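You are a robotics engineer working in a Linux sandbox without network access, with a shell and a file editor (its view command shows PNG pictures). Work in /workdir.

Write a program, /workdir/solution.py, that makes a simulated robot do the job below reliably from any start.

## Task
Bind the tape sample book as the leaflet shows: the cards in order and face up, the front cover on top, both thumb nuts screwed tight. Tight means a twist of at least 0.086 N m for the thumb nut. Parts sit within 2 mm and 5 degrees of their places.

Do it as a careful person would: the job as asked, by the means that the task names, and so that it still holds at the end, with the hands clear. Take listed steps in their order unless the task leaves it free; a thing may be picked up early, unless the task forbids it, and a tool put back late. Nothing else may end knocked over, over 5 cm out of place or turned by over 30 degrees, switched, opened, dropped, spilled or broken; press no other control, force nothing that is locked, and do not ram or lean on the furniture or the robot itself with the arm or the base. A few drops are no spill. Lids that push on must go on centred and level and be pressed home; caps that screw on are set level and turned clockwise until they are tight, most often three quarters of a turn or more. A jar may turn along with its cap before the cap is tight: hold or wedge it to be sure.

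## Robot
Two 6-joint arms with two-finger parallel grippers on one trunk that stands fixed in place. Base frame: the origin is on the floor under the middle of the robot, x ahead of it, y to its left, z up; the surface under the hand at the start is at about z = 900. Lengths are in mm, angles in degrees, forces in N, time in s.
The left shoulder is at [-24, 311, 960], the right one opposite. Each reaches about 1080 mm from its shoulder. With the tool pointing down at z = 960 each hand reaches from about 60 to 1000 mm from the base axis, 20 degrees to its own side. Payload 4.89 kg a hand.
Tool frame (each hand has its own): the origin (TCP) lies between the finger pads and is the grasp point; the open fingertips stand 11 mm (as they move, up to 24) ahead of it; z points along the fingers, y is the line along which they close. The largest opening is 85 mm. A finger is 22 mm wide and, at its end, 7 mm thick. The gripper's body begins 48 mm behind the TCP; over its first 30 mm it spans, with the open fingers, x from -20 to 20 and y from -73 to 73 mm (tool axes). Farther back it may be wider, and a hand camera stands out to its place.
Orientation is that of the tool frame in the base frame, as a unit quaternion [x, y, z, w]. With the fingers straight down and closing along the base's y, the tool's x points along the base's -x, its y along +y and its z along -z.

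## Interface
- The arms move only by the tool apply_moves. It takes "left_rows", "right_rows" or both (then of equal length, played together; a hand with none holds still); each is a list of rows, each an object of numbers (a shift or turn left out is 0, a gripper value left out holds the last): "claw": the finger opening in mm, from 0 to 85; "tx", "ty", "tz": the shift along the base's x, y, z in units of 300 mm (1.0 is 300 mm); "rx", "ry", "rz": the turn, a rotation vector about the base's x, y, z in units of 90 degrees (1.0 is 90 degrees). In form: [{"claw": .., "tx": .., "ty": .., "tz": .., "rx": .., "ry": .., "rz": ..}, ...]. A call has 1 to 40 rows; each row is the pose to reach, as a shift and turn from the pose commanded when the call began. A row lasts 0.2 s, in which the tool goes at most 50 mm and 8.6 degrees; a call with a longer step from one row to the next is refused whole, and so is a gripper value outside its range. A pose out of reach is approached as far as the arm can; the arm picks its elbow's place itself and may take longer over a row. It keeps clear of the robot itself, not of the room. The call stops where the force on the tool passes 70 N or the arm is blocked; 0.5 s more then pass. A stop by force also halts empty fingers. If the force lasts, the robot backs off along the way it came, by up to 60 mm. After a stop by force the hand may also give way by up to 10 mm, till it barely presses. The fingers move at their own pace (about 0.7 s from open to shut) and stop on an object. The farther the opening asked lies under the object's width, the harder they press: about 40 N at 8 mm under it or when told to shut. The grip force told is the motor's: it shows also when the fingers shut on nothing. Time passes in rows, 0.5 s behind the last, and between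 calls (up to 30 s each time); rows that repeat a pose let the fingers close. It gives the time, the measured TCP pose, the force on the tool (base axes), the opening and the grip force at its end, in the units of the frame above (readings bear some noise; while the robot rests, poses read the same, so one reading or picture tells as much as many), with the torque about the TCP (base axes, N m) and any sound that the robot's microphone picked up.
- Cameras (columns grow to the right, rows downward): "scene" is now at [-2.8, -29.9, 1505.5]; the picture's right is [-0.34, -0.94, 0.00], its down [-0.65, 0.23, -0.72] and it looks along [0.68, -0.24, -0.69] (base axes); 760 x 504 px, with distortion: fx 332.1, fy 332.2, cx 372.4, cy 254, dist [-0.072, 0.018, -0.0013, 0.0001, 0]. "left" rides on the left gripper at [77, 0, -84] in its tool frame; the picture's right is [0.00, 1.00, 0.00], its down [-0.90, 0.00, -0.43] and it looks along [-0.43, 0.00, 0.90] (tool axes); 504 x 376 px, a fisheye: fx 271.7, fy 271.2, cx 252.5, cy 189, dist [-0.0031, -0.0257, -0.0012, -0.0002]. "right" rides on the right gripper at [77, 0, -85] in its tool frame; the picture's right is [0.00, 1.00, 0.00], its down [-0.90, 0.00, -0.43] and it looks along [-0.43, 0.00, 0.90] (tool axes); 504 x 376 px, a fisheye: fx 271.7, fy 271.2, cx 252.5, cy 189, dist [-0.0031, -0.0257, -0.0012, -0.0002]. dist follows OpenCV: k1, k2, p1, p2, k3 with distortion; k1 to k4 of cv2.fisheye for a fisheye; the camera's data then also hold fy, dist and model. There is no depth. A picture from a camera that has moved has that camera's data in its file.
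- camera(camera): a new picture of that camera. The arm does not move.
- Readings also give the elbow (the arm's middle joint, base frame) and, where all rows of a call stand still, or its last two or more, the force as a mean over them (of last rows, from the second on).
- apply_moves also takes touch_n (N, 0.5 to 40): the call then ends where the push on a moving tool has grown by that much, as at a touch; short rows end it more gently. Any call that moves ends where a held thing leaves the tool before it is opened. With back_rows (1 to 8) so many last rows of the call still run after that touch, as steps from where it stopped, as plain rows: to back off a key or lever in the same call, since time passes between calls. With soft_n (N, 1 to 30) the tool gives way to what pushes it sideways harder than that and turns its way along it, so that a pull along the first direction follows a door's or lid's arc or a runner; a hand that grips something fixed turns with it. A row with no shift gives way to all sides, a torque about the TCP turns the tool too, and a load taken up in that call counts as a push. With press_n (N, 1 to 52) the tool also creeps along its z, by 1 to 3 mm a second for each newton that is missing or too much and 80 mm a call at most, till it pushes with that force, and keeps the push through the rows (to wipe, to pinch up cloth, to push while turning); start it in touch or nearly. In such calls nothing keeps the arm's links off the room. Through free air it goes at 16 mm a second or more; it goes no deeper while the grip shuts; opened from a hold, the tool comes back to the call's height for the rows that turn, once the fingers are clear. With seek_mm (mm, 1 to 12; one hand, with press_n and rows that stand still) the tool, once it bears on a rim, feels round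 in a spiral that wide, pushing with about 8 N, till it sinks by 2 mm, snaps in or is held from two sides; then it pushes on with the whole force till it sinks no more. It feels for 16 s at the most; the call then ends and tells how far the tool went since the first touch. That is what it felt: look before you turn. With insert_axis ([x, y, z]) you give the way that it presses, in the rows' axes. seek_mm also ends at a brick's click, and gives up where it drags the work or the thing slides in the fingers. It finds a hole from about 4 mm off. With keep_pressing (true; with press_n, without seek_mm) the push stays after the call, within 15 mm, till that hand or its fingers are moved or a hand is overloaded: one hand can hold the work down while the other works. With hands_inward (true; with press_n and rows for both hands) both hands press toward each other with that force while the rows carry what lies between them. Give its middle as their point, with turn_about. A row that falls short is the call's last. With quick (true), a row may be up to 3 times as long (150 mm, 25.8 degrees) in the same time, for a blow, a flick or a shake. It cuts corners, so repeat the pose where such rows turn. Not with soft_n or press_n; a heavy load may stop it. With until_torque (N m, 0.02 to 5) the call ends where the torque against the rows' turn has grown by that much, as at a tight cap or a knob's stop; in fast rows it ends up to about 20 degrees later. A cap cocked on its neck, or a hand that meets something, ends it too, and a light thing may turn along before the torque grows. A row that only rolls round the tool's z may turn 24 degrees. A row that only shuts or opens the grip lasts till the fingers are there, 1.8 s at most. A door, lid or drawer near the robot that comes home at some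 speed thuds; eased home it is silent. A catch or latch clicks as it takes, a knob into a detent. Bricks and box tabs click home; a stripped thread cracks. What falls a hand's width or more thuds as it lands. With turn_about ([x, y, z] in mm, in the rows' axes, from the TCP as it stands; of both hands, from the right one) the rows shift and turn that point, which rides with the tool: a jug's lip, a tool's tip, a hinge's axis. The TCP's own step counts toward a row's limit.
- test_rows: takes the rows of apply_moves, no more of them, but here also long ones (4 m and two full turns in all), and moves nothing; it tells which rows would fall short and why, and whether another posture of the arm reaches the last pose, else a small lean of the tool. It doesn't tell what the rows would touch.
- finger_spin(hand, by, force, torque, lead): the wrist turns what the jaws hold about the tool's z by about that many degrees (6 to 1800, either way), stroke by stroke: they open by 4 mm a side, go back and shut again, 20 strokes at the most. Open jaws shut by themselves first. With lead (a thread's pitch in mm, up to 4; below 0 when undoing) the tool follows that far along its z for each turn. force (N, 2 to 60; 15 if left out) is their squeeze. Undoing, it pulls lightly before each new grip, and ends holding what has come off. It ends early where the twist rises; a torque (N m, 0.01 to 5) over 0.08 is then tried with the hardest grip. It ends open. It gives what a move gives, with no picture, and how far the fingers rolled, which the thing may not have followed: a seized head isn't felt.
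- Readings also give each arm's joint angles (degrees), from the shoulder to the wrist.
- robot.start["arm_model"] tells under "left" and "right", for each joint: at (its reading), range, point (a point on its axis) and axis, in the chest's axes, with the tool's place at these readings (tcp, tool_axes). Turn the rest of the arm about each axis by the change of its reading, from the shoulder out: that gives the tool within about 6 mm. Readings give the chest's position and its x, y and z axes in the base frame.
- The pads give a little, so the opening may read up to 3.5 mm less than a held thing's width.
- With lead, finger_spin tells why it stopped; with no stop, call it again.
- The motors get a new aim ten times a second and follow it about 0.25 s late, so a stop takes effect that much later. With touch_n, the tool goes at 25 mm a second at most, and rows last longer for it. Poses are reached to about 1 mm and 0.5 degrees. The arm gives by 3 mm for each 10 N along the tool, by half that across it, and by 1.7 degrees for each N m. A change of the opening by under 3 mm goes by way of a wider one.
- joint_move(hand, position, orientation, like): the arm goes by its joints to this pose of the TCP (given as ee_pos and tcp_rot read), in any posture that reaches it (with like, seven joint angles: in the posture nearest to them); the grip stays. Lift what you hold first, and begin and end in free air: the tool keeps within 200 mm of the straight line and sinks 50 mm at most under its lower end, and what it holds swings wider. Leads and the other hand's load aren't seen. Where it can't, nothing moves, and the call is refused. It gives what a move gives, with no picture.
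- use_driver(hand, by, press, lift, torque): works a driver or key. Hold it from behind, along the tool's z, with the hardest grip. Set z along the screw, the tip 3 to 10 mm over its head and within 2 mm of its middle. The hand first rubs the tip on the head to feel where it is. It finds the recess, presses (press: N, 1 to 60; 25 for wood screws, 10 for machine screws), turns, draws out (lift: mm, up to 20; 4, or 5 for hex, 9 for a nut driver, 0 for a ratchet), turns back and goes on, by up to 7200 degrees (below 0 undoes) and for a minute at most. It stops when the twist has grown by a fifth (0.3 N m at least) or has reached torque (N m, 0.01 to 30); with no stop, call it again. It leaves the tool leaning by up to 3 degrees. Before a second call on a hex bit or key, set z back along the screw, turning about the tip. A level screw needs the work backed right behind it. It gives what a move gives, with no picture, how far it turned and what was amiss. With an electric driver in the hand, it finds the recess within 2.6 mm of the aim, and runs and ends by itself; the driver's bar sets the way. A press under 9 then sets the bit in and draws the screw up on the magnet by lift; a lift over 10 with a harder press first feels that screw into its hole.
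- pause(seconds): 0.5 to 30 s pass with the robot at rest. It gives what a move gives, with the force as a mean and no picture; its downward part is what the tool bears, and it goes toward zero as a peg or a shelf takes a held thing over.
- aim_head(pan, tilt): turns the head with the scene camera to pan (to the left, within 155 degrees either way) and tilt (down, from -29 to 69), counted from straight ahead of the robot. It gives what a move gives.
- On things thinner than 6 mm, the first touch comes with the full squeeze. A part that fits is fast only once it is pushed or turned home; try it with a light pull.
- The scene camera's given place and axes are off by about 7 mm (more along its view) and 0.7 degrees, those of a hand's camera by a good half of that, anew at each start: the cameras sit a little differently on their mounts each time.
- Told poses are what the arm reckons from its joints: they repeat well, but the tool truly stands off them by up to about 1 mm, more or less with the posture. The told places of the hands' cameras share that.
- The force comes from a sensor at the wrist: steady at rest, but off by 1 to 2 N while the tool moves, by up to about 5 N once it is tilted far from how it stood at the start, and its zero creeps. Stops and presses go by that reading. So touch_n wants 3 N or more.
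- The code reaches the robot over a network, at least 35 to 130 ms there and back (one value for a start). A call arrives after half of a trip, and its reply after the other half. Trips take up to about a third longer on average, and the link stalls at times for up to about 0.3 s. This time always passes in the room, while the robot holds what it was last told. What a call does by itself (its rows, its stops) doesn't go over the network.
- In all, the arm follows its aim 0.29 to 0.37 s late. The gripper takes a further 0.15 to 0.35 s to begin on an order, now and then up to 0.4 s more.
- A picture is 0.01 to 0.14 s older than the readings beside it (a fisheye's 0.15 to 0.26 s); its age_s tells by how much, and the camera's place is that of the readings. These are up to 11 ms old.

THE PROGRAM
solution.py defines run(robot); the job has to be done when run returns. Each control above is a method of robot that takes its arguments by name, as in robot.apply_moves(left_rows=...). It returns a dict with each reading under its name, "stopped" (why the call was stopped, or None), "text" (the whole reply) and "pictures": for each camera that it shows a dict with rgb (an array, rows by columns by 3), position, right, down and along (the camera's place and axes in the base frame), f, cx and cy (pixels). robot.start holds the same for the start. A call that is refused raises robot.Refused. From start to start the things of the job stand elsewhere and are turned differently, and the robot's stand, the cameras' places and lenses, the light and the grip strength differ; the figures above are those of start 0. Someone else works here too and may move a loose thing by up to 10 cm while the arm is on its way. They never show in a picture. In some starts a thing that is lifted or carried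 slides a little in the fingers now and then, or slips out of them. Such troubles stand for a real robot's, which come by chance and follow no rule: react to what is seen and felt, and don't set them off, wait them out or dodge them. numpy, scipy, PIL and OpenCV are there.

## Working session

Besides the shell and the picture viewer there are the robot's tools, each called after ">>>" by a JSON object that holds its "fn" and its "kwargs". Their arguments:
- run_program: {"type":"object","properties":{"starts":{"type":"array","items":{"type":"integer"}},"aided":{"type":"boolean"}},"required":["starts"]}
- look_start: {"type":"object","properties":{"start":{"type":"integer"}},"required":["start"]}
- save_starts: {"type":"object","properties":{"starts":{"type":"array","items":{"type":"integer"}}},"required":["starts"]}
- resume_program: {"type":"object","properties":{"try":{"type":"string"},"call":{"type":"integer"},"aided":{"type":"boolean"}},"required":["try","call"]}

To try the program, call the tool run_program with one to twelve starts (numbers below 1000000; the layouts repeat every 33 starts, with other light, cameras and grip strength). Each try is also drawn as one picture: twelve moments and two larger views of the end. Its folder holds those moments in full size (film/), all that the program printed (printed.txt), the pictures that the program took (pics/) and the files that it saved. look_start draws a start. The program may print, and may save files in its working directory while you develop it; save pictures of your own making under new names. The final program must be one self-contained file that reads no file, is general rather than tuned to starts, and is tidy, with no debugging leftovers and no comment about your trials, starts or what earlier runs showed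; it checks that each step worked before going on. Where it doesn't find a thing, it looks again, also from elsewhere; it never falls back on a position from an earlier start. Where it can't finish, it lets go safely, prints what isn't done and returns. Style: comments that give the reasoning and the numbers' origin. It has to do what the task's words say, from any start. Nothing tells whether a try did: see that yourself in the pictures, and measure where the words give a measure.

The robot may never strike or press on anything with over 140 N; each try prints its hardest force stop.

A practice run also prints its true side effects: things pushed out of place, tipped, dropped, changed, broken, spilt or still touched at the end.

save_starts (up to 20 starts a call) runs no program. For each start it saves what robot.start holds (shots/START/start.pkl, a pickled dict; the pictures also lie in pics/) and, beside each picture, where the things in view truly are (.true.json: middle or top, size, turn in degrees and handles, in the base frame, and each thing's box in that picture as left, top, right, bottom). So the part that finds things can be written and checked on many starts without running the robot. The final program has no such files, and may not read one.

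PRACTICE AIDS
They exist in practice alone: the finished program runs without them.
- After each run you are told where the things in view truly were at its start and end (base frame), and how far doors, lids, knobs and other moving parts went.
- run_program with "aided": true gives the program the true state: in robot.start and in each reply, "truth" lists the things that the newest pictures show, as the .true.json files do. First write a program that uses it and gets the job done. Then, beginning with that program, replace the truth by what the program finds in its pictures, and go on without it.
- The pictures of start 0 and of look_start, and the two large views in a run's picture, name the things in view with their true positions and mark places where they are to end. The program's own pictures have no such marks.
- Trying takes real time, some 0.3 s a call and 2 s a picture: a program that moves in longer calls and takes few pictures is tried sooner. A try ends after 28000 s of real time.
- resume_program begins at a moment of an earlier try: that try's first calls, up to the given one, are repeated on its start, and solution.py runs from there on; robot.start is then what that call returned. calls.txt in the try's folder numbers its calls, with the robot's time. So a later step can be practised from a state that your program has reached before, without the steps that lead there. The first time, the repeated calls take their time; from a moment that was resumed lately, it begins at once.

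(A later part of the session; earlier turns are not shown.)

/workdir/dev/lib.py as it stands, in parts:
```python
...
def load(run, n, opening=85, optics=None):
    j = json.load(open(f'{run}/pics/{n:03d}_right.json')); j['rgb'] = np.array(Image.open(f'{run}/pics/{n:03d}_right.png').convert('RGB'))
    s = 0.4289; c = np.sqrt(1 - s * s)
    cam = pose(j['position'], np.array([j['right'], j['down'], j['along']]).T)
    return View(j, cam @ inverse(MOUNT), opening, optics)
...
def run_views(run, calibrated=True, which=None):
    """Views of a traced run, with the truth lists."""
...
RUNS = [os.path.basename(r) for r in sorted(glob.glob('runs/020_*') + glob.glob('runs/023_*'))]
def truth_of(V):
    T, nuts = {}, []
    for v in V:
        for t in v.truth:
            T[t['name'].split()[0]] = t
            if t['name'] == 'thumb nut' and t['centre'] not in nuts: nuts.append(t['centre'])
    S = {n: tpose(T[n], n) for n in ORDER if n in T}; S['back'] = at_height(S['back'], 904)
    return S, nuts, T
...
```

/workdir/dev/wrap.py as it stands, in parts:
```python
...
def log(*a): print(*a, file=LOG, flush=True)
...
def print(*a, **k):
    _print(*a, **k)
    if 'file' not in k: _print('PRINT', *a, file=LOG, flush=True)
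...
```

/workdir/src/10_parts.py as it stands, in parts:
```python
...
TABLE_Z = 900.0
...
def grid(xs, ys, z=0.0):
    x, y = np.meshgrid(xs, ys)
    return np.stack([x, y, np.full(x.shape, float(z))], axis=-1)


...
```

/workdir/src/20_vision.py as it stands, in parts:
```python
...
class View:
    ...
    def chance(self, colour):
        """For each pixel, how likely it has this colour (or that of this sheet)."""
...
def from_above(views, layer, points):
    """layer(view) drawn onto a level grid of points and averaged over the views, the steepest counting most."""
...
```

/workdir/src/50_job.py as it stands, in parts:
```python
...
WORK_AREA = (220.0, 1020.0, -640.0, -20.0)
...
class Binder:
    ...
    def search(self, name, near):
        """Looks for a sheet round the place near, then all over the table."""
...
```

View /tmp/o.png

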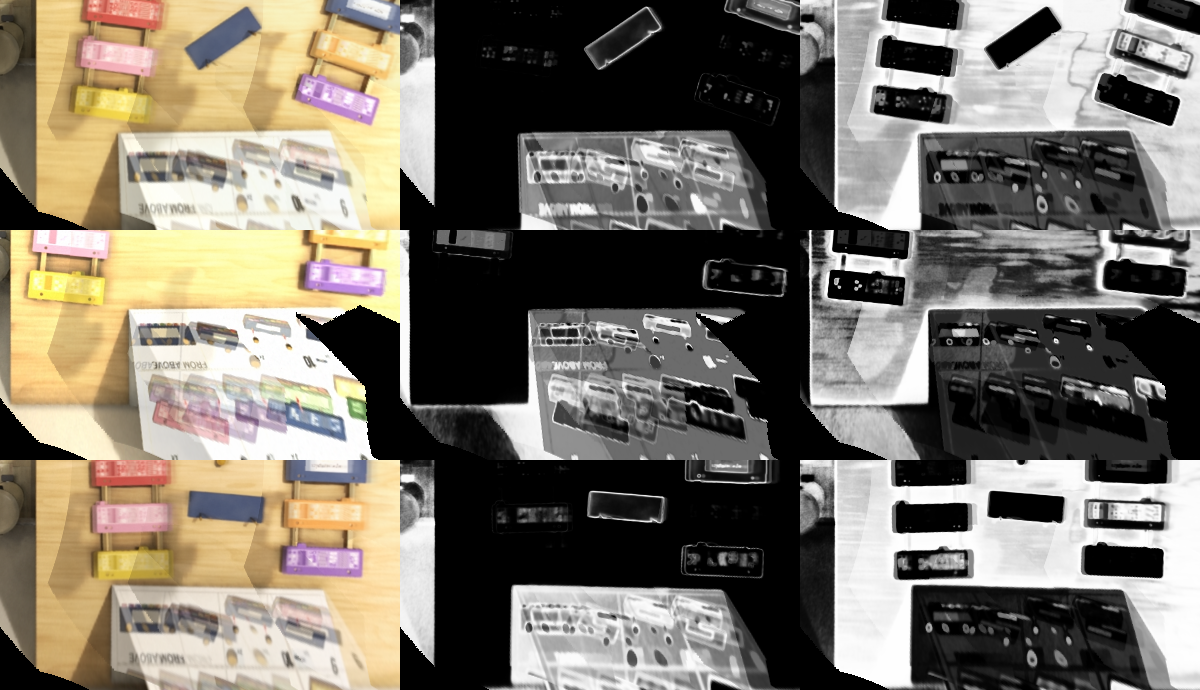

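```bash
cd /workdir; cat > /tmp/lf3.py <<'E'
exec(open('/workdir/dev/lib.py').read())
def fl(views, window, thr):
    step = 4.0
    xs, ys = np.arange(window[0], window[1], step), np.arange(window[3], window[2] - 150, -step)
    paper = from_above(views, lambda view: view.chance("grey"), grid(xs, ys, TABLE_Z))
    paper = cv2.dilate((paper > thr).astype(np.uint8), np.ones((6, 5), np.uint8), anchor=(2, 0))
    for y, row in zip(ys, paper):
        runs = np.flatnonzero(np.diff(np.r_[0, row, 0])).reshape(-1, 2)
        for first, last in runs:
            if (last - first) * step > 350:
                return y - 12.0, xs[first], xs[last - 1]
    return 0,0,0
for run in RUNS+[os.path.basename(r) for r in sorted(glob.glob('runs/026_*'))]:
    L,o=run_views(run,calibrated=False); V=L[:4]
    T=truth_of(V)[2]; c=T['sample']['centre']; t=np.array((c[1]+104,c[0]-216,c[0]+216))
    print(run, *[np.array(fl(V,WORK_AREA,thr))-t for thr in (0.1,0.2,0.3)], [round(v.blown,1) for v in V])
E
python3 /tmp/lf3.py
```

```text
020_start1 [-11.   2. -26.] [-11.   2. -46.] [-11.   2. -74.] [0.0, 0.0, 0.0, 0.0]
020_start2 [-6. 56. -4.] [-6. 76. -4.] [-6. 80. -4.] [0.0, 0.0, 0.1, 0.0]
020_start24 [-14.  19.  11.] [-14.  27.   7.] [-14.  55.   3.] [0.0, 0.0, 0.0, 0.1]
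020_start25 [-3. 69.  1.] [-3. 73. -3.] [-7.  1.  1.] [0.3, 0.4, 0.3, 0.4]
020_start27 [-6.  5.  5.] [-6.  5. -3.] [ -6.   5. -19.] [0.0, 0.0, 0.0, 0.0]
020_start29 [ 2. -2. 54.] [ 2. -2. -2.] [ 2. -2. -2.] [0.1, 0.4, 0.2, 0.3]
020_start3 [-8. -1.  7.] [-8.  3.  3.] [-8.  3.  3.] [0.0, 0.0, 0.0, 0.0]
020_start30 [-1. 65.  5.] [-1. 77.  5.] [-5.  5.  5.] [0.1, 0.1, 0.0, 0.0]
020_start32 [-2. -2.  2.] [-2. -2.  2.] [-2. -2.  2.] [0.0, 0.0, 0.1, 0.0]
020_start5 [-4. -5. -1.] [-4. -5. -5.] [-4. -5. -5.] [0.0, 0.0, 0.0, 0.0]
020_start7 [-1.  4.  0.] [-5.  0.  0.] [-5.  0.  0.] [0.0, 0.0, 0.0, 0.0]
020_start8 [0. 0. 0.] [ 0. 16. -4.] [-20.  32.   8.] [0.1, 0.2, 0.2, 0.2]
023_start1001 [-6.  0.  8.] [-6.  0.  8.] [-6.  4.  8.] [0.0, 0.0, 0.0, 0.0]
023_start1003 [-8. -4. -4.] [-8.  0. -4.] [ -8.   0. -44.] [0.0, 0.3, 0.1, 0.0]
023_start1011 [-8. -6. -2.] [-8. -6. -6.] [-8. -6. -6.] [0.0, 0.0, 0.0, 0.0]
023_start1013 [ -3.  -2. -10.] [ -3.  -2. -14.] [-7. -2.  2.] [0.1, 0.3, 0.2, 0.4]
023_start1015 [ 1. 77.  5.] [-3.  1.  5.] [-3.  1.  5.] [0.0, 0.2, 0.0, 0.1]
023_start1018 [ 412. -213.  151.] [ 412. -109.  151.] [412.  11. 151.] [0.1, 0.1, 0.1, 0.1]
023_start1019 [ 2. -2. 46.] [ 2.  2. 42.] [ 2.  2. 38.] [0.0, 0.0, 0.0, 0.0]
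023_start1020 [-1. 21.  1.] [-1. 25.  1.] [-1. 37.  1.] [0.0, 0.0, 0.0, 0.0]
023_start1028 [  8.  -1. -33.] [ 4. -5. -1.] [ 4. -5. -1.] [0.1, 0.1, 0.2, 0.1]
023_start1029 [-4. -8.  8.] [-4. -8. -4.] [-4. -8. -4.] [0.0, 0.0, 0.0, 0.0]
023_start1031 [ 0. -4.  0.] [0. 0. 0.] [0. 0. 0.] [0.0, 0.1, 0.0, 0.4]
023_start1033 [507. -92. 172.] [507. 176. 172.] [ -9.   4. -28.] [0.1, 0.0, 0.0, 0.0]
026_start1 [-11.   2. -30.] [-11.   2. -54.] [-11.   2. -74.] [0.0, 0.0, 0.0, 0.0]
026_start12 [-6. 89. 33.] [-10.   1.   9.] [-10.   1.   5.] [0.0, 0.0, 0.0, 0.0]
026_start23 [-11.  -6.   2.] [-11.  -6.  -2.] [-11.  -6.  -2.] [0.0, 0.0, 0.0, 0.0]
026_start24 [-14.  15.  11.] [-14.  27.   3.] [-14.  31.   3.] [0.0, 0.0, 0.0, 0.2]
026_start25 [-3. 69.  1.] [-7. -3.  9.] [-7. 13.  5.] [0.3, 0.4, 0.3, 0.5]
026_start29 [  2.  -2. -26.] [ -2.  -6. -22.] [ -2.  -6. -22.] [0.1, 0.4, 0.3, 0.3]
026_start3 [-8.  3.  7.] [-8.  3.  3.] [-8.  3. -1.] [0.0, 0.0, 0.0, 0.0]
026_start30 [-1. 49.  5.] [-1. 65.  5.] [-5.  1.  5.] [0.1, 0.1, 0.0, 0.0]
026_start32 [-2. -2.  2.] [-2. -2.  2.] [-2. -2.  2.] [0.0, 0.0, 0.1, 0.0]
026_start5 [-4. -5. -1.] [-4. -5. -5.] [-4. -5. -5.] [0.0, 0.0, 0.0, 0.0]
026_start7 [-1.  4.  0.] [-1.  8. -4.] [-5.  0.  0.] [0.0, 0.0, 0.0, 0.0]
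026_start8 [0. 0. 0.] [ 0. 16.  0.] [-20.  32.   8.] [0.1, 0.2, 0.2, 0.2]
```

```bash
cd /workdir; for s in 25 8 32; do echo == $s; n=$(grep -n "fell short" runs/026_start$s/log.txt | head -1 | cut -d: -f1); sed -n "$((n-3)),$((n+2))p" runs/026_start$s/log.txt | cut -c1-200; done; echo; n=$(grep -n "steps farther" runs/026_start8/log.txt | head -1 | cut -d: -f1); sed -n "$((n-4)),$((n+2))p" runs/026_start8/log.txt | cut -c1-200; echo == 5; n=$(grep -n "STEP tighten 0" runs/026_start5/log.txt | head -1 | cut -d: -f1); sed -n "$((n)),$((n+75))p" runs/026_start5/log.txt | cut -c1-190
```

```text
== 25
291 camera look<look_from<<genexpr><survey 132
292 camera look<look_from<<genexpr><survey 133
293 t430 R apply travel<look_from<look_at_nut<sight_nut [877.0, -456.3, 985.4] F [-9.3, 42.5, 32.6] Mz -1.06 w 84.8 j -10.8 -9.6  
PRINT Trouble: the right arm fell short
294 t431 R pause rest<let_go<_p [877.0, -456.3, 985.2] F [-9.5, 41.4, 31.9] Mz -0.99 w 85.2 j -10.7 -9.6  
295 t436 R apply travel<look_from<close_look<sight [628.1, -248.9, 966.1] F [-0.3, 0.2, 0.1] Mz -0.03 w 85.2 j 4.2 -58.0  
== 8
232 camera look<look_from<<genexpr><survey 76
233 camera look<look_from<<genexpr><survey 77
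234 t418 R apply travel<look_from<look_at_nut<sight_nut [734.2, -449.8, 978.7] F [13.5, 31.1, 23.5] Mz 0.66 w 84.0 j -13.0 -14.7  
PRINT Trouble: the right arm fell short
235 t419 R pause rest<let_go<_p [734.0, -449.8, 978.5] F [13.0, 30.5, 23.4] Mz 0.66 w 84.0 j -13.0 -14.6  
236 t424 R apply travel<look_from<close_look<sight [577.1, -317.4, 965.6] F [-1.0, -0.1, -0.4] Mz 0.03 w 85.0 j -2.7 -85.4  
== 32
      NutFit <genexpr> [ 697.22 -495.    900.  ] share 0.15 False
      NutFit <genexpr> [ 693.33 -497.87  900.  ] share 0.20 False
237 t438 R apply travel<look_from<look_at_nut<sight_nut [845.3, -507.9, 949.7] F [-0.8, -0.8, -0.2] Mz 0.03 w 84.8 j -17.4 -15.1  
PRINT Trouble: the right arm fell short
238 t440 R pause rest<let_go<_p [845.3, -507.9, 949.8] F [-0.4, -0.5, -0.1] Mz 0.03 w 84.8 j -17.4 -15.1  
239 t441 R apply set_claw<let_go<_p [845.3, -507.9, 949.7] F [-0.4, -0.6, 0.2] Mz 0.04 w 84.8 j -17.4 -15.1  

234 t418 R apply travel<look_from<look_at_nut<sight_nut [734.2, -449.8, 978.7] F [13.5, 31.1, 23.5] Mz 0.66 w 84.0 j -13.0 -14.7  
PRINT Trouble: the right arm fell short
235 t419 R pause rest<let_go<_p [734.0, -449.8, 978.5] F [13.0, 30.5, 23.4] Mz 0.66 w 84.0 j -13.0 -14.6  
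236 t424 R apply travel<look_from<close_look<sight [577.1, -317.4, 965.6] F [-1.0, -0.1, -0.4] Mz 0.03 w 85.0 j -2.7 -85.4  
237 apply_moves travel<look_from<close_look<sight REFUSED row 1 steps farther than a row can; nothing moved
PRINT Trouble: row 1 steps farther than a row can; nothing moved
238 t425 R pause rest<let_go<_p [577.0, -317.4, 965.6] F [-1.3, -0.2, -0.5] Mz 0.02 w 85.0 j -2.7 -85.3  
== 5
STEP tighten 0
269 t606 R apply travel<look_from<close_look<sight [627.6, -400.1, 976.1] F [0.4, -0.1, -0.6] Mz -0.03 w 85.1 j -11.7 -1.2  
270 camera look<look_from<close_look<sight 85
      Fit close_look front [ 627.55 -399.35  929.26] yaw 169.54 tilt 0.60 share 0.82 [22, 18, 31, 42]
      Fit settled front [ 627.55 -399.34  929.26] yaw 169.53 tilt 0.48 share 0.82 [22, 18, 31, 42]
271 t608 R apply travel<look_from<look_at_nut<nut_on [738.5, -425.4, 976.1] F [-0.3, 0.2, -0.1] Mz -0.02 w 85.1 j -11.8 -12.0  
272 camera look<look_from<look_at_nut<nut_on 86
      NutFit nut_on [ 673.95 -425.63  930.5 ] share 1.00 True
273 t609 R apply move<travel<straddle<tighten [738.5, -425.2, 978.7] F [0.2, -0.1, -0.8] Mz -0.03 w 85.1 j -11.8 -12.0  
274 t614 R apply travel<straddle<tighten<_p [674.1, -425.6, 978.9] F [-0.2, -0.1, -0.5] Mz -0.02 w 32.0 j -13.1 -103.0  
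275 t615 R apply travel<straddle<tighten<_p [673.8, -425.7, 974.2] F [0.3, -0.1, 0.0] Mz -0.03 w 31.7 j -13.1 -103.0  
276 t618 R apply lower<straddle<tighten<_p [674.2, -425.9, 956.1] F [0.4, -0.6, 0.0] Mz -0.01 w 31.7 j -13.1 -103.0  
277 t622 L apply move<hold_book<tighten<_p [548.6, -296.7, 1074.6] F [0.5, -0.2, 1.4] Mz -0.04 w 0.0 j 41.7 6.9  
278 t624 L apply move<hold_book<tighten<_p [567.7, -363.0, 976.2] F [0.1, -0.2, 1.5] Mz -0.03 w 0.0 j 44.4 9.2  
279 t626 L apply move<hold_book<tighten<_p [567.7, -363.5, 963.5] F [0.0, 0.2, 1.9] Mz -0.01 w 0.0 j 44.4 9.3  
280 t629 L apply lower<hold_book<tighten<_p [567.1, -363.2, 956.0] F [0.0, -0.4, 2.1] Mz -0.01 w 0.0 j 44.4 9.3 STOP stopped in row 13 (left hand): the force on the tool changed by as much a
281 t630 L apply lower<hold_book<tighten<_p [567.3, -363.2, 956.0] F [0.5, -0.7, 2.6] Mz -0.04 w 0.0 j 44.4 9.3 STOP stopped in row 6 (left hand): the force on the tool changed by as much as
282 t632 L apply press<hold_book<tighten<_p [567.1, -362.9, 955.6] F [-0.9, 1.2, 17.4] Mz -0.01 w 0.0 j 44.3 9.3  
283 t641 R finge spin<tighten<_p [675.2, -426.4, 956.9] F [-0.1, -0.1, -1.0] Mz -0.02 w 26.5 j -13.2 17.1  [('fingers rolled', 120.0), ('strokes', 2)]
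284 t646 R apply move<tighten<_p [673.4, -425.5, 956.4] F [-0.1, -0.3, -0.9] Mz -0.02 w 31.7 j -13.1 -103.1  
285 t654 R finge spin<tighten<_p [674.1, -426.7, 956.5] F [0.1, 0.3, -0.5] Mz -0.03 w 26.5 j -13.2 16.5  [('fingers rolled', 120.0), ('strokes', 2)]
286 t658 R apply move<tighten<_p [674.0, -425.9, 956.3] F [-0.2, -0.3, -1.0] Mz -0.02 w 32.4 j -13.1 -102.9  
287 t667 R finge spin<tighten<_p [674.8, -426.7, 955.6] F [0.0, -0.3, -0.6] Mz -0.03 w 26.8 j -13.2 16.7  [('fingers rolled', 120.0), ('strokes', 2)]
288 t671 R apply move<tighten<_p [673.4, -425.9, 957.2] F [-0.2, -0.3, -1.0] Mz -0.03 w 31.7 j -13.2 -102.8  
289 t684 R finge spin<tighten<_p [673.3, -426.3, 956.5] F [0.7, 0.1, -1.2] Mz -0.02 w 26.5 j -13.2 -76.8 STOP the twist at the wrist rose to the torque asked for [('fingers rolled', 8.0), ('
290 t686 R apply move<tighten<_p [674.1, -425.5, 956.0] F [0.4, 0.1, -0.6] Mz -0.02 w 31.7 j -13.2 -103.2  
291 t688 R pause rest<measure_twist<tighten<_p [674.1, -425.5, 956.0] F [0.5, 0.2, -0.4] Mz -0.01 w 31.7 j -13.2 -103.2  
292 t689 R apply set_claw<measure_twist<tighten<_p [673.5, -425.8, 956.1] F [-4.1, 0.7, 0.0] Mz -0.04 w 17.3 j -13.2 -103.2  
293 t690 R apply measure_twist<tighten<_p [673.7, -425.6, 956.1] F [-3.1, -1.3, -0.7] Mz 0.05 w 17.3 j -13.1 -102.4  
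294 t692 R apply measure_twist<tighten<_p [673.6, -425.8, 956.2] F [-2.1, 0.7, -0.8] Mz 0.02 w 17.3 j -13.3 -101.5  
295 t693 R apply measure_twist<tighten<_p [673.8, -425.6, 956.2] F [-3.4, -0.6, -0.7] Mz 0.09 w 17.3 j -13.2 -100.5  
296 t694 R apply measure_twist<tighten<_p [673.8, -425.7, 956.2] F [-3.0, 0.7, 0.9] Mz 0.07 w 17.3 j -13.2 -99.3  
297 t696 R apply measure_twist<tighten<_p [673.8, -425.7, 956.2] F [-4.5, -1.5, 0.9] Mz 0.1 w 17.3 j -13.1 -98.4  
298 t698 R apply set_claw<measure_twist<tighten<_p [673.9, -425.7, 956.0] F [0.8, 0.3, -0.5] Mz -0.02 w 32.4 j -13.1 -98.4  
299 t699 R pause rest<let_go<tighten<_p [673.9, -425.7, 956.0] F [0.6, 0.6, -0.4] Mz -0.02 w 32.4 j -13.1 -98.4  
300 t700 L apply let_go<tighten<_p [567.3, -362.9, 976.1] F [0.3, 0.2, 0.6] Mz -0.05 w 0.0 j 44.4 9.4  
301 t702 L apply let_go<tighten<_p [548.7, -296.7, 1074.4] F [0.3, 0.2, 0.9] Mz -0.06 w 0.0 j 41.7 6.9  
302 t707 L apply let_go<tighten<_p [379.6, 234.5, 1201.9] F [1.2, 0.6, 0.2] Mz -0.03 w 0.0 j 5.0 -1.0  
303 t708 L apply let_go<tighten<_p [350.3, 329.6, 1224.9] F [0.7, 0.6, -0.1] Mz 0.0 w 0.0 j -8.9 -9.2  
304 t710 R apply set_claw<let_go<tighten<_p [674.0, -425.7, 955.8] F [0.6, -0.2, -0.5] Mz -0.03 w 46.4 j -13.1 -98.4  
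305 t711 R pause rest<let_go<tighten<_p [674.0, -425.7, 955.8] F [0.7, -0.3, -0.3] Mz -0.03 w 46.4 j -13.1 -98.4  
306 t712 R apply move<rise<let_go<tighten [675.2, -425.2, 976.5] F [0.5, -0.2, -0.7] Mz -0.03 w 46.4 j -13.0 -97.8  
PRINT Nut 1 bears a twist of 0.11 N m.
307 t717 R apply travel<look_from<close_look<sight [628.6, -399.4, 976.2] F [0.5, -0.6, -0.7] Mz -0.03 w 85.1 j -11.4 -0.9  
308 t718 R apply travel<look_from<close_look<sight [628.6, -399.4, 976.3] F [0.5, -0.5, -0.8] Mz -0.02 w 85.1 j -11.4 -0.9  
309 camera look<look_from<close_look<sight 87
      TRUE orange swatch card [628.0, -397.0, 908.0] 169.0 0
      TRUE yellow swatch card [628.0, -397.0, 911.0] 169.0 0
      TRUE green swatch card [628.0, -397.0, 914.0] 169.0 0
      TRUE thumb nut [673.0, -427.0, 935.0] -170.0 0
      TRUE thumb nut [575.0, -408.0, 935.0] 166.0 0
      Fit close_look front [ 627.17 -400.35  929.23] yaw 168.53 tilt 0.47 share 0.82 [22, 18, 32, 41]
      Fit settled front [ 627.16 -400.33  929.22] yaw 168.55 tilt 0.38 share 0.83 [22, 18, 32, 42]
310 t720 R apply travel<look_from<look_at_nut<nut_on [738.1, -426.9, 976.4] F [0.1, 0.3, -0.3] Mz -0.02 w 85.1 j -11.9 -11.8  
311 camera look<look_from<look_at_nut<nut_on 88
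      NutFit nut_on [ 673.1  -427.65  930.5 ] share 1.00 True
312 t722 R apply move<travel<straddle<tighten [737.9, -426.9, 978.3] F [-0.1, 0.4, -0.8] Mz -0.02 w 85.1 j -11.9 -11.9  
313 t726 R apply travel<straddle<tighten<_p [673.2, -428.1, 978.6] F [0.2, -0.5, -0.8] Mz -0.03 w 32.0 j -13.4 -103.0  
314 t728 R apply travel<straddle<tighten<_p [672.9, -428.0, 974.3] F [0.5, -0.2, -0.2] Mz -0.03 w 32.0 j -13.4 -103.5  
315 t730 R apply lower<straddle<tighten<_p [673.2, -428.3, 956.4] F [0.4, -0.1, -0.3] Mz -0.01 w 32.0 j -13.4 -103.5  
316 t735 L apply move<hold_book<tighten<_p [549.4, -296.8, 1074.2] F [0.2, 0.5, 1.5] Mz -0.05 w 0.0 j 41.6 5.9  
317 t737 L apply move<hold_book<tighten<_p [567.5, -362.9, 976.1] F [0.6, 0.1, 1.5] Mz -0.05 w 0.0 j 44.3 8.3  
318 t738 L apply move<hold_book<tighten<_p [567.5, -363.2, 963.6] F [0.5, 0.1, 1.6] Mz -0.06 w 0.0 j 44.3 8.3  
319 t742 L apply lower<hold_book<tighten<_p [567.6, -363.2, 956.0] F [0.0, -0.2, 2.4] Mz -0.02 w 0.0 j 44.3 8.3 STOP stopped in row 13 (left hand): the force on the tool changed by as much a
320 t743 L apply lower<hold_book<tighten<_p [567.3, -362.9, 956.0] F [0.4, -0.5, 2.5] Mz -0.04 w 0.0 j 44.4 8.9 STOP stopped in row 5 (left hand): the force on the tool changed by as much as
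321 t745 L apply press<hold_book<tighten<_p [566.9, -362.9, 955.8] F [-0.4, 0.5, 17.3] Mz -0.01 w 0.0 j 44.5 8.8  
322 t759 R finge spin<tighten<_p [672.6, -427.0, 958.0] F [0.2, -0.5, -1.2] Mz -0.03 w 26.5 j -13.3 -97.2 STOP the twist at the wrist rose to the torque asked for [('fingers rolled', 31.0), 
323 t761 R apply move<tighten<_p [673.8, -427.5, 956.0] F [0.3, 0.0, -0.5] Mz -0.02 w 32.4 j -13.4 -103.5  
324 t762 R pause rest<measure_twist<tighten<_p [673.8, -427.5, 956.0] F [0.3, -0.1, -0.5] Mz -0.02 w 32.4 j -13.4 -103.5  
325 t764 R apply set_claw<measure_twist<tighten<_p [673.0, -427.5, 956.2] F [-1.8, -0.2, 0.7] Mz -0.03 w 17.3 j -13.4 -103.5  
326 t765 R apply measure_twist<tighten<_p [673.0, -427.6, 956.2] F [-2.3, 0.1, -0.6] Mz 0.05 w 17.3 j -13.4 -102.6  
327 t766 R apply measure_twist<tighten<_p [673.0, -427.7, 956.2] F [-2.6, -0.2, -1.0] Mz 0.06 w 17.3 j -13.4 -101.8  
328 t768 R apply measure_twist<tighten<_p [673.1, -427.9, 956.2] F [-2.5, 0.0, -0.8] Mz 0.06 w 17.3 j -13.4 -100.6  
329 t769 R apply measure_twist<tighten<_p [673.0, -428.0, 956.2] F [-2.8, 0.6, -0.6] Mz 0.08 w 17.3 j -13.4 -99.5  
330 t770 R apply measure_twist<tighten<_p [673.2, -427.8, 956.2] F [-3.9, -0.2, -0.3] Mz 0.1 w 17.3 j -13.3 -98.6  
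331 t772 R apply set_claw<measure_twist<tighten<_p [673.8, -427.8, 955.8] F [0.4, -0.5, -0.7] Mz -0.02 w 32.4 j -13.3 -98.2  
```

```bash
cd /workdir; cat > /tmp/tw.py <<'E'
import re,sys,glob,pickle,os
import numpy as np
for s in (1,3,7,12,24,29,30,23,5,32):
    run=f'runs/026_start{s}'; L=open(run+'/log.txt').read().split('\n'); V={v['n']:v for v in pickle.load(open(run+'/views.pkl','rb'))}
    i=next(k for k,l in enumerate(L) if l.startswith('STEP tighten 0')); out=[]
    for l in L[i:]:
        if 'camera' in l and 'nut_on' in l:
            T=V[int(l.split()[0])]['truth']; b=[t for t in T if t['name']=='front cover']; n=sorted([t for t in T if t['name']=='thumb nut'],key=lambda t:-t['centre'][0])
            if b: out.append('\n  book%d rel%s'%(b[0]['yaw'],[int((t['yaw']-b[0]['yaw']+180)%360-180) for t in n]))
        if 'finge spin' in l: out.append('spin%s%s'%(re.search(r"rolled', ([-\d.]+)",l).group(1) if 'rolled' in l else '', '!' if 'STOP' in l else ''))
        if ' press<' in l: out.append('P'+re.search(r'F \[(.*?)\]',l).group(1).split(',')[2])
        if 'measure_twist' in l: out.append(re.search(r'Mz (\S+)',l).group(1))
        if 'STEP' in l: out.append('\n '+l)
    print(s,*out[:130])
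E
python3 /tmp/tw.py; grep -h finger_spin runs/026_start5/calls.txt | sed -n 8,9p | cut -c1-600
```

```text
1 
 STEP tighten 0 
  book170 rel[-9, -7] P 15.5 spin120.0 spin120.0 spin79.0! 0.03 0.01 0.15 0.17 0.21 0.04 
 STEP tighten 1 
  book-176 rel[3, -7] P 13.4 spin120.0 spin120.0 spin79.0! 0.03 0.07 0.2 0.21 0.04
3 
 STEP tighten 0 
  book-161 rel[-113, 69] P 16.9 spin120.0 spin120.0 spin79.0! 0.0 -0.03 0.13 0.13 0.09 0.11 0.11 0.0 
  book-161 rel[-106, 68] P 16.4 spin1.0! 0.0 0.0 0.17 0.17 0.15 0.14 0.13 0.0 
 STEP tighten 1 
  book-161 rel[-109, 68] P 17.6 spin120.0 spin120.0 spin93.0! 0.0 0.02 0.19 0.0
7 
 STEP tighten 0 
  book162 rel[118, 171] P 13.7 spin120.0 spin120.0 spin79.0! 0.0 0.02 0.18 -0.01 
 STEP tighten 1 
  book176 rel[127, 171] P 14.1 spin120.0 spin120.0 spin79.0! 0.0 0.01 0.18 0.0
12 
 STEP tighten 0 
  book-151 rel[56, -38] P 17.6 spin120.0 spin120.0 spin81.0! -0.02 0.01 0.2 -0.02 
 STEP tighten 1 
  book-151 rel[52, -38] P 17.4 spin120.0 spin120.0 spin86.0! -0.02 -0.05 0.12 0.13 0.13 0.17 -0.01
24 
 STEP tighten 0 
  book-150 rel[-2, -10] P 17.8 spin120.0 spin120.0 spin77.0! -0.02 0.01 0.16 -0.01 
 STEP tighten 1 
  book-149 rel[7, -11] P 14.0 spin120.0 spin120.0 spin77.0! -0.02 0.01 0.08 0.18 -0.01
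29 
 STEP tighten 0 
  book50 rel[174, 34] 
  book50 rel[174, 34] 
  book50 rel[174, 34] P 18.3 spin120.0 spin120.0 spin76.0! 0.02 0.01 0.14 0.11 0.16 0.17 0.18 0.02 
 STEP tighten 1 
  book-11 rel[175, 48] P 16.9 spin120.0 spin120.0 spin76.0! 0.01 0.03 0.16 0.15 0.19 0.02
30 
 STEP tighten 0 
  book92 rel[113, 163] P 16.9 spin120.0 spin120.0 spin78.0! 0.0 -0.01 0.15 0.18 0.0 
 STEP tighten 1 
  book167 rel[124, 162] P 15.5 spin120.0 spin120.0 spin97.0! 0.0 -0.03 0.14 0.12 0.07 0.11 0.12 -0.02
23 
 STEP tighten 0 
  book-154 rel[-13, -78] P 16.2 spin120.0 spin120.0 spin120.0 spin120.0 spin120.0 spin120.0 spin120.0 spin120.0 0.02 -0.02 0.15 0.15 0.15 0.14 0.14 0.03 
  book-155 rel[-9, -78] P 15.9 spin120.0 spin120.0 spin47.0! 0.01 0.02 0.15 0.15 0.14 0.14 0.15 0.01 
 STEP tighten 1 
  book-155 rel[-10, -78] P 16.5 spin120.0 spin120.0 spin80.0! 0.02 -0.02 0.04 0.05 0.0 0.05 0.1 0.01 
  book-155 rel[-10, -65] P 16.2 spin120.0 spin120.0 spin120.0 spin79.0! 0.01 -0.01 0.16 0.09 0.14 0.12 0.13 0.01
5 
 STEP tighten 0 
  book169 rel[15, -2] P 17.4 spin120.0 spin120.0 spin120.0 spin8.0! -0.01 -0.04 0.05 0.02 0.09 0.07 0.1 -0.02 
  book168 rel[22, -2] P 17.3 spin31.0! -0.02 -0.03 0.05 0.06 0.06 0.08 0.1 -0.02 
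  book168 rel[21, -2] P 17.1 spin28.0! -0.03 -0.06 0.0 0.04 0.04 0.03 0.06 -0.03 
  book167 rel[20, -2] P 17.7 spin56.0! -0.03 -0.05 0.01 0.03 0.04 0.03 0.06 -0.03 
  book167 rel[19, -2] P 17.4 spin56.0! -0.02 -0.03 0.04 -0.01 0.01 0.04 0.03 -0.02 
  book166 rel[19, -2] P 17.2 spin29.0! -0.01 -0.01 0.04 0.05 0.04 0.05 0.01 -0.03 
  book166 rel[18, -2] P 17.1 spin120.0 spin35.0! -0.03 -0.04 0.08 0.07 0.05 0.03 0.02 -0.03 
  book165 rel[16, -2] P 17.2 spin36.0! -0.04 -0.02 0.08 0.05 0.07 0.0 0.04 -0.02 
  book164 rel[16, -2] P 17.3 spin56.0! -0.03 -0.04 0.09 0.07 0.07 0.04 0.06 -0.03 
  book163 rel[16, -2] P 17.1 spin120.0 spin74.0! -0.03 -0.02 0.06 0.07 0.06 0.05 0.05 -0.03 
  book162 rel[16, -2] P 17.0 spin73.0! -0.03 -0.04 0.09 0.08 0.1 0.08 0.04 -0.03 
  book162 rel[15, -2] P 16.4 spin120.0
32 
 STEP tighten 0 
  book41 rel[-63, -133] P 14.8 spin120.0 spin120.0 spin77.0! 0.03 0.01 0.08 0.09 0.1 0.09 0.14 0.04 
  book41 rel[-63, -125] P 14.9 spin27.0! 0.04 0.03 0.12 0.11 0.1 0.12 0.11 0.03 
  book40 rel[-63, -126] P 14.7 spin0.0! 0.02 -0.01 0.11 0.11 0.09 0.07 0.09 0.01 
  book40 rel[-63, -127] P 15.0 spin0.0! 0.02 0.05 0.14 0.12 0.11 0.08 0.08 0.01 
  book39 rel[-62, -127] P 14.7 spin0.0! 0.02 0.02 0.13 0.11 0.07 0.09 0.1 0.03 
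  book39 rel[-62, -127] P 14.5 spin0.0! 0.02 0.03 0.13 0.12 0.12 0.1 0.1 0.01 
  book39 rel[-63, -128] P 15.1 spin0.0! 0.01 0.01 0.13 0.13 0.12 0.1 0.09 0.02 
  book39 rel[-63, -129] P 15.3 spin16.0! 0.03 0.04 0.16 0.14 0.11 0.12 0.11 0.03 
  book38 rel[-62, -128] P 15.0 spin35.0! 0.04 0.03 0.17 0.17 0.15 0.16 0.15 0.03 
  book38 rel[-63, -130] P 15.2 spin33.0! 0.03 0.03 0.18 0.16 0.14 0.14 0.13 0.03 
 STEP tighten 1 
  book-7 rel[-63, -130] P 16.7 spin120.0 spin120.0 spin85.0! 0.03 0.03 0.13 0.14 0.15 0.17 0.17 0.03
289 684.5 s finger_spin
322 759.1 s finger_spin
```

```bash
cd /workdir; ls runs | tr '\n' ' '; echo; for r in runs/00[6-9]* runs/01*; do echo "== $r $(wc -l < $r/printed.txt)"; done | tr '\n' ' '; grep -l -i -E "strip|crack" runs/*/printed.txt runs/*/log.txt 2>/dev/null; cat dev/exp7.py dev/exp8.py | head -80
```

```text
002_start1 004_start0 005_start0 005_start24 005_start30 005_start7 006_start7 007_start7 008_start0 009_start0 010_start0 011_start0 012_start0 013_start0 014_start0 015_start0 016_start0 017_start0 018_start0 019_start0 020_start1 020_start2 020_start24 020_start25 020_start27 020_start29 020_start3 020_start30 020_start32 020_start5 020_start7 020_start8 023_start1001 023_start1003 023_start1011 023_start1013 023_start1015 023_start1018 023_start1019 023_start1020 023_start1028 023_start1029 023_start1031 023_start1033 024_start1003 024_start1011 024_start1013 024_start1031 024_start1033 025_start29 026_start1 026_start12 026_start23 026_start24 026_start25 026_start29 026_start3 026_start30 026_start32 026_start5 026_start7 026_start8 
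== runs/006_start7 26 == runs/007_start7 3 == runs/008_start0 83 == runs/009_start0 79 == runs/010_start0 41 == runs/011_start0 0 == runs/012_start0 0 == runs/013_start0 0 == runs/014_start0 17 == runs/015_start0 0 == runs/016_start0 35 == runs/017_start0 32 == runs/018_start0 11 == runs/019_start0 10 def twist(hand, n=6):
    return np.mean([hand._note(hand.robot.pause(seconds=0.5))['right_moment'][2] for _ in range(n)])
def regrip(hand, z, to=-165):
    hand.set_claw(28)
    hand.move(at_height(hand.tool, z))
    roll(hand, to - j6(hand), 23)
    log('free twist %.3f' % twist(hand))
    hand.set_claw(0)
def run(robot):
    hand = Hand(robot)
    z = 959.0
    regrip(hand, z)
    for press in (2, 8, 14, 18):
        hand.play([hand.tool] * 2, press_n=min(press, 8))
        for i in range(3):
            roll(hand, 5, 2.5, rest=1, press_n=press)
            say(hand, 'press %d twist %.3f' % (press, twist(hand)))
        shot(hand, 'm')
    regrip(hand, z)
    roll(hand, 120, 4, press_n=5, until_torque=0.12)
    say(hand, 'swing'); shot(hand, 'm')
    for i in range(12):
        roll(hand, 6, 3, rest=1, press_n=5)
        say(hand, 'more twist %.3f' % twist(hand, 3))
        if i % 2: shot(hand, 'm')
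    hand.set_claw(30)
    hand.rise(60)
    shot(hand, 'end')
def twist(hand, n=6):
    return np.mean([hand._note(hand.robot.pause(seconds=0.5))['right_moment'][2] for _ in range(n)])
def left(hand, goal, claw=None, step=40.0, **options):
    r = hand.reply
    start = pose(r["left_ee_pos"], Rotation.from_quat(r["left_tcp_rot"]).as_matrix())
    d = goal[:3, 3] - start[:3, 3]; rv = rotvec(goal[:3, :3] @ start[:3, :3].T)
    n = int(max(np.linalg.norm(d) / step, np.linalg.norm(rv) / 7)) + 1
    rows = [dict(zip(("tx", "ty", "tz", "rx", "ry", "rz"), (np.r_[d / 300, rv / 90] * min(1, (i + 1) / n)).tolist()), claw=0) for i in range(n + 1)]
    r = hand._note(hand.robot.apply_moves(left_rows=rows, **options))
    log('left', r['left_ee_pos'], goal[:3, 3].round(1), r['left_ft_force'], r['left_joint angles'], r['stopped'])
def run(robot):
    hand = Hand(robot)
    say(hand, 'start')
    hand.set_claw(28)
    hand.play([hand.tool] * 3)
    hand.move(at_height(hand.tool, 957.5))
    roll(hand, 0 - j6(hand), 23)
    say(hand, 'open')
    axes = turn("x", -35) @ turn("z", -90) @ DOWN
    tool = pose(np.array([595, -254, 929.0]) - 24 * axes[:, 2] - 11 * axes[:, 0], axes)
    left(hand, shifted(tool, x=-80, y=200, z=100))
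    left(hand, shifted(tool, z=40))
    left(hand, shifted(tool, z=6))
    left(hand, shifted(tool, z=-7), step=2)
    shot(hand, 'held')
    robot.camera(camera='scene')
    for i in range(2):
        r = hand._note(robot.finger_spin(hand='right', by=720, lead=0.8, force=15, torque=0.15))
        say(hand, 'spin'); log(r['text'].split('head pan')[1], r['left_ft_force'])
        shot(hand, 'spin')
    hand.set_claw(0)
    for i in range(8):
        roll(hand, 5, 2.5, rest=0)
        say(hand, 'more twist %.3f' % twist(hand, 3))
        if i % 2: shot(hand, 'm')
    hand.set_claw(30)
    hand.rise(40)
    left(hand, shifted(tool, z=40))
    shot(hand, 'end')
```

```bash
cd /workdir; for r in 014 016 017 018 019; do echo == $r; cut -c1-220 runs/${r}_start0/printed.txt | head -40; done; cat dev/exp9.py | head -60
```

```text
== 014
Traceback (most recent call last):
  File "solution.py", line 733, in run
    spin(hand, -400)
    ~~~~^^^^^^^^^^^^
  File "solution.py", line 709, in spin
    r = hand._note(hand.robot.finger_spin(hand='right', by=by, lead=0.8, force=15, **kw))
                   ~~~~~~~~~~~~~~~~~~~~~~^^^^^^^^^^^^^^^^^^^^^^^^^^^^^^^^^^^^^^^^^^^^^^^
Refused: the controller broke the call off; the robot may have moved
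== 016
Traceback (most recent call last):
  File "solution.py", line 1468, in run
    def run(robot): _run(Spy(robot))
                    ~~~~^^^^^^^^^^^^
  File "solution.py", line 1394, in run
    while steps and job.persist(*steps[0][1:]):
                    ~~~~~~~~~~~^^^^^^^^^^^^^^^
  File "solution.py", line 1459, in _p
    log('STEP', getattr(step, '__name__', ''), *a); r = _persist(self, step, *a)
                                                        ~~~~~~~~^^^^^^^^^^^^^^^^
  File "solution.py", line 1375, in persist
    if step(*arguments):
       ~~~~^^^^^^^^^^^^
  File "solution.py", line 1389, in <lambda>
    steps = [("find the parts", lambda: job.prepare() or True)]
                                        ~~~~~~~~~~~^^
  File "solution.py", line 1027, in prepare
    self.left.move(at_height(LEFT_PARK, self.left.aim[2, 3]), claw=0)
    ~~~~~~~~~~~~~~^^^^^^^^^^^^^^^^^^^^^^^^^^^^^^^^^^^^^^^^^^^^^^^^^^^
  File "solution.py", line 719, in move
    self.follow(self.way(self.aim, goal, step, swing), claw)
    ~~~~~~~~~~~^^^^^^^^^^^^^^^^^^^^^^^^^^^^^^^^^^^^^^^^^^^^^
  File "solution.py", line 714, in follow
    stopped = self.play(frames + frames[-1:], claw)
  File "solution.py", line 707, in play
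    stopped = self._note(self.robot.apply_moves(**{f"{self.side}_rows": rows}, **options), part[-1])
                         ~~~~~~~~~~~~~~~~~~~~~~^^^^^^^^^^^^^^^^^^^^^^^^^^^^^^^^^^^^^^^^^^
  File "solution.py", line 1440, in call
    v = np.r_[t['centre'], t['yaw'] if t['name'] != 'thumb nut' else 0, t['tilt']]
                           ~^^^^^^^
KeyError: 'yaw'
== 017
Traceback (most recent call last):
  File "solution.py", line 1468, in run
    def run(robot): _run(Spy(robot))
                    ~~~~^^^^^^^^^^^^
  File "solution.py", line 1394, in run
    while steps and job.persist(*steps[0][1:]):
                    ~~~~~~~~~~~^^^^^^^^^^^^^^^
  File "solution.py", line 1459, in _p
    log('STEP', getattr(step, '__name__', ''), *a); r = _persist(self, step, *a)
                                                        ~~~~~~~~^^^^^^^^^^^^^^^^
  File "solution.py", line 1375, in persist
    if step(*arguments):
       ~~~~^^^^^^^^^^^^
  File "solution.py", line 1389, in <lambda>
    steps = [("find the parts", lambda: job.prepare() or True)]
                                        ~~~~~~~~~~~^^
  File "solution.py", line 1032, in prepare
    views = self.survey(y)
  File "solution.py", line 961, in survey
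    views.append(self.look())
                 ~~~~~~~~~^^
  File "solution.py", line 953, in look
    picture = self.robot.camera(camera="right")["pictures"]["right"]
              ~~~~~~~~~~~~~~~~~^^^^^^^^^^^^^^^^
  File "solution.py", line 1431, in call
    self.views.append(dict(n=self.n, p=r['right_ee_pos'], q=r['right_tcp_rot'], w=r['right_grip_width'], truth=_truth(r), pic={k: v for k, v in p.items() if k != 'rgb'}, who=_who()))
                                       ~^^^^^^^^^^^^^^^^
KeyError: 'right_ee_pos'
== 018
CRASH  ~~~~^^^^^^^^^^^^
  File "solution.py", line 1309, in start_nut
    if self.nut_on(post, 0.0) is not None:
       ~~~~~~~~~~~^^^^^^^^^^^
  File "solution.py", line 1252, in nut_on
    nut = self.sight_nut(guess, yaw, reach=3.0)
  File "solution.py", line 1020, in sight_nut
    fits = [NutFit(view, g, reach) for g in [guess] + near * (z < TABLE_Z + 1)]
                                                      ~~~~~^~~~~~~~~~~~~~~~~~~
TypeError: can't multiply sequence by non-int of type 'numpy.bool'

== 019
Trying again: the controller broke the call off; the robot may have moved
The nut bears a twist of 0.11 N m.
The nut bears a twist of 0.02 N m.
The nut bears a twist of 0.21 N m.
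Trying again: the controller broke the call off; the robot may have moved
Trying again: the controller broke the call off; the robot may have moved
Trying again: the controller broke the call off; the robot may have moved
The nut bears a twist of 0.17 N m.
The nut bears a twist of 0.23 N m.
The book is bound and both nuts are tight.
def twist(hand, n=6):
    return np.mean([hand._note(hand.robot.pause(seconds=0.5))['right_moment'][2] for _ in range(n)])
def left(hand, goal, claw=None, step=40.0, **options):
    r = hand.reply
    start = pose(r["left_ee_pos"], Rotation.from_quat(r["left_tcp_rot"]).as_matrix())
    d = goal[:3, 3] - start[:3, 3]; rv = rotvec(goal[:3, :3] @ start[:3, :3].T)
    n = int(max(np.linalg.norm(d) / step, np.linalg.norm(rv) / 7)) + 1
    rows = [dict(zip(("tx", "ty", "tz", "rx", "ry", "rz"), (np.r_[d / 300, rv / 90] * min(1, (i + 1) / n)).tolist()), claw=0) for i in range(n + 1)]
    r = hand._note(hand.robot.apply_moves(left_rows=rows, **options))
    log('left', r['left_ee_pos'], goal[:3, 3].round(1), r['left_ft_force'], r['left_joint angles'], r['stopped'])

def spin(hand, by, **kw):
    r = hand._note(hand.robot.finger_spin(hand='right', by=by, lead=0.8, force=15, **kw))
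    say(hand, 'spin'); log('     ', r['fingers rolled'], r['strokes'], r['stopped'], r['left_ft_force'])
    shot(hand, 'spin')

def run(robot):
    hand = Hand(robot)
    say(hand, 'start')
    hand.set_claw(28); say(hand, 'opened')
    hand.play([hand.tool] * 3); say(hand, 'rested')
    hand.move(at_height(hand.tool, 959.5)); say(hand, 'up')
    roll(hand, -150 - j6(hand), 23); say(hand, 'rolled')
    hand.move(at_height(hand.tool, 958)); say(hand, 'up')
    axes = turn("x", -35) @ turn("z", -90) @ DOWN
    def press(x, y, depth):
        tool = pose(np.array([x, y, 929.0]) - 24 * axes[:, 2] - 11 * axes[:, 0], axes)
        left(hand, shifted(tool, z=30))
        left(hand, shifted(tool, z=6))
        left(hand, shifted(tool, z=-depth), step=2)
        return tool
    left(hand, pose((515, -50, 1055), axes))
    tool = press(595, -254, 7)
    spin(hand, 720, torque=0.2)
    left(hand, shifted(tool, z=30))
    roll(hand, -150 - j6(hand), 23)
    shot(hand, 'released')
    tool = press(612, -274, 4)
    spin(hand, 720, torque=0.2)
    hand.set_claw(30)
    hand.rise(40)
    left(hand, shifted(tool, x=-50, y=200, z=100))
    roll(hand, -j6(hand), 23)
    shot(hand, 'end')
    for by in (40, 100, 200):
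        spin(hand, by)
```

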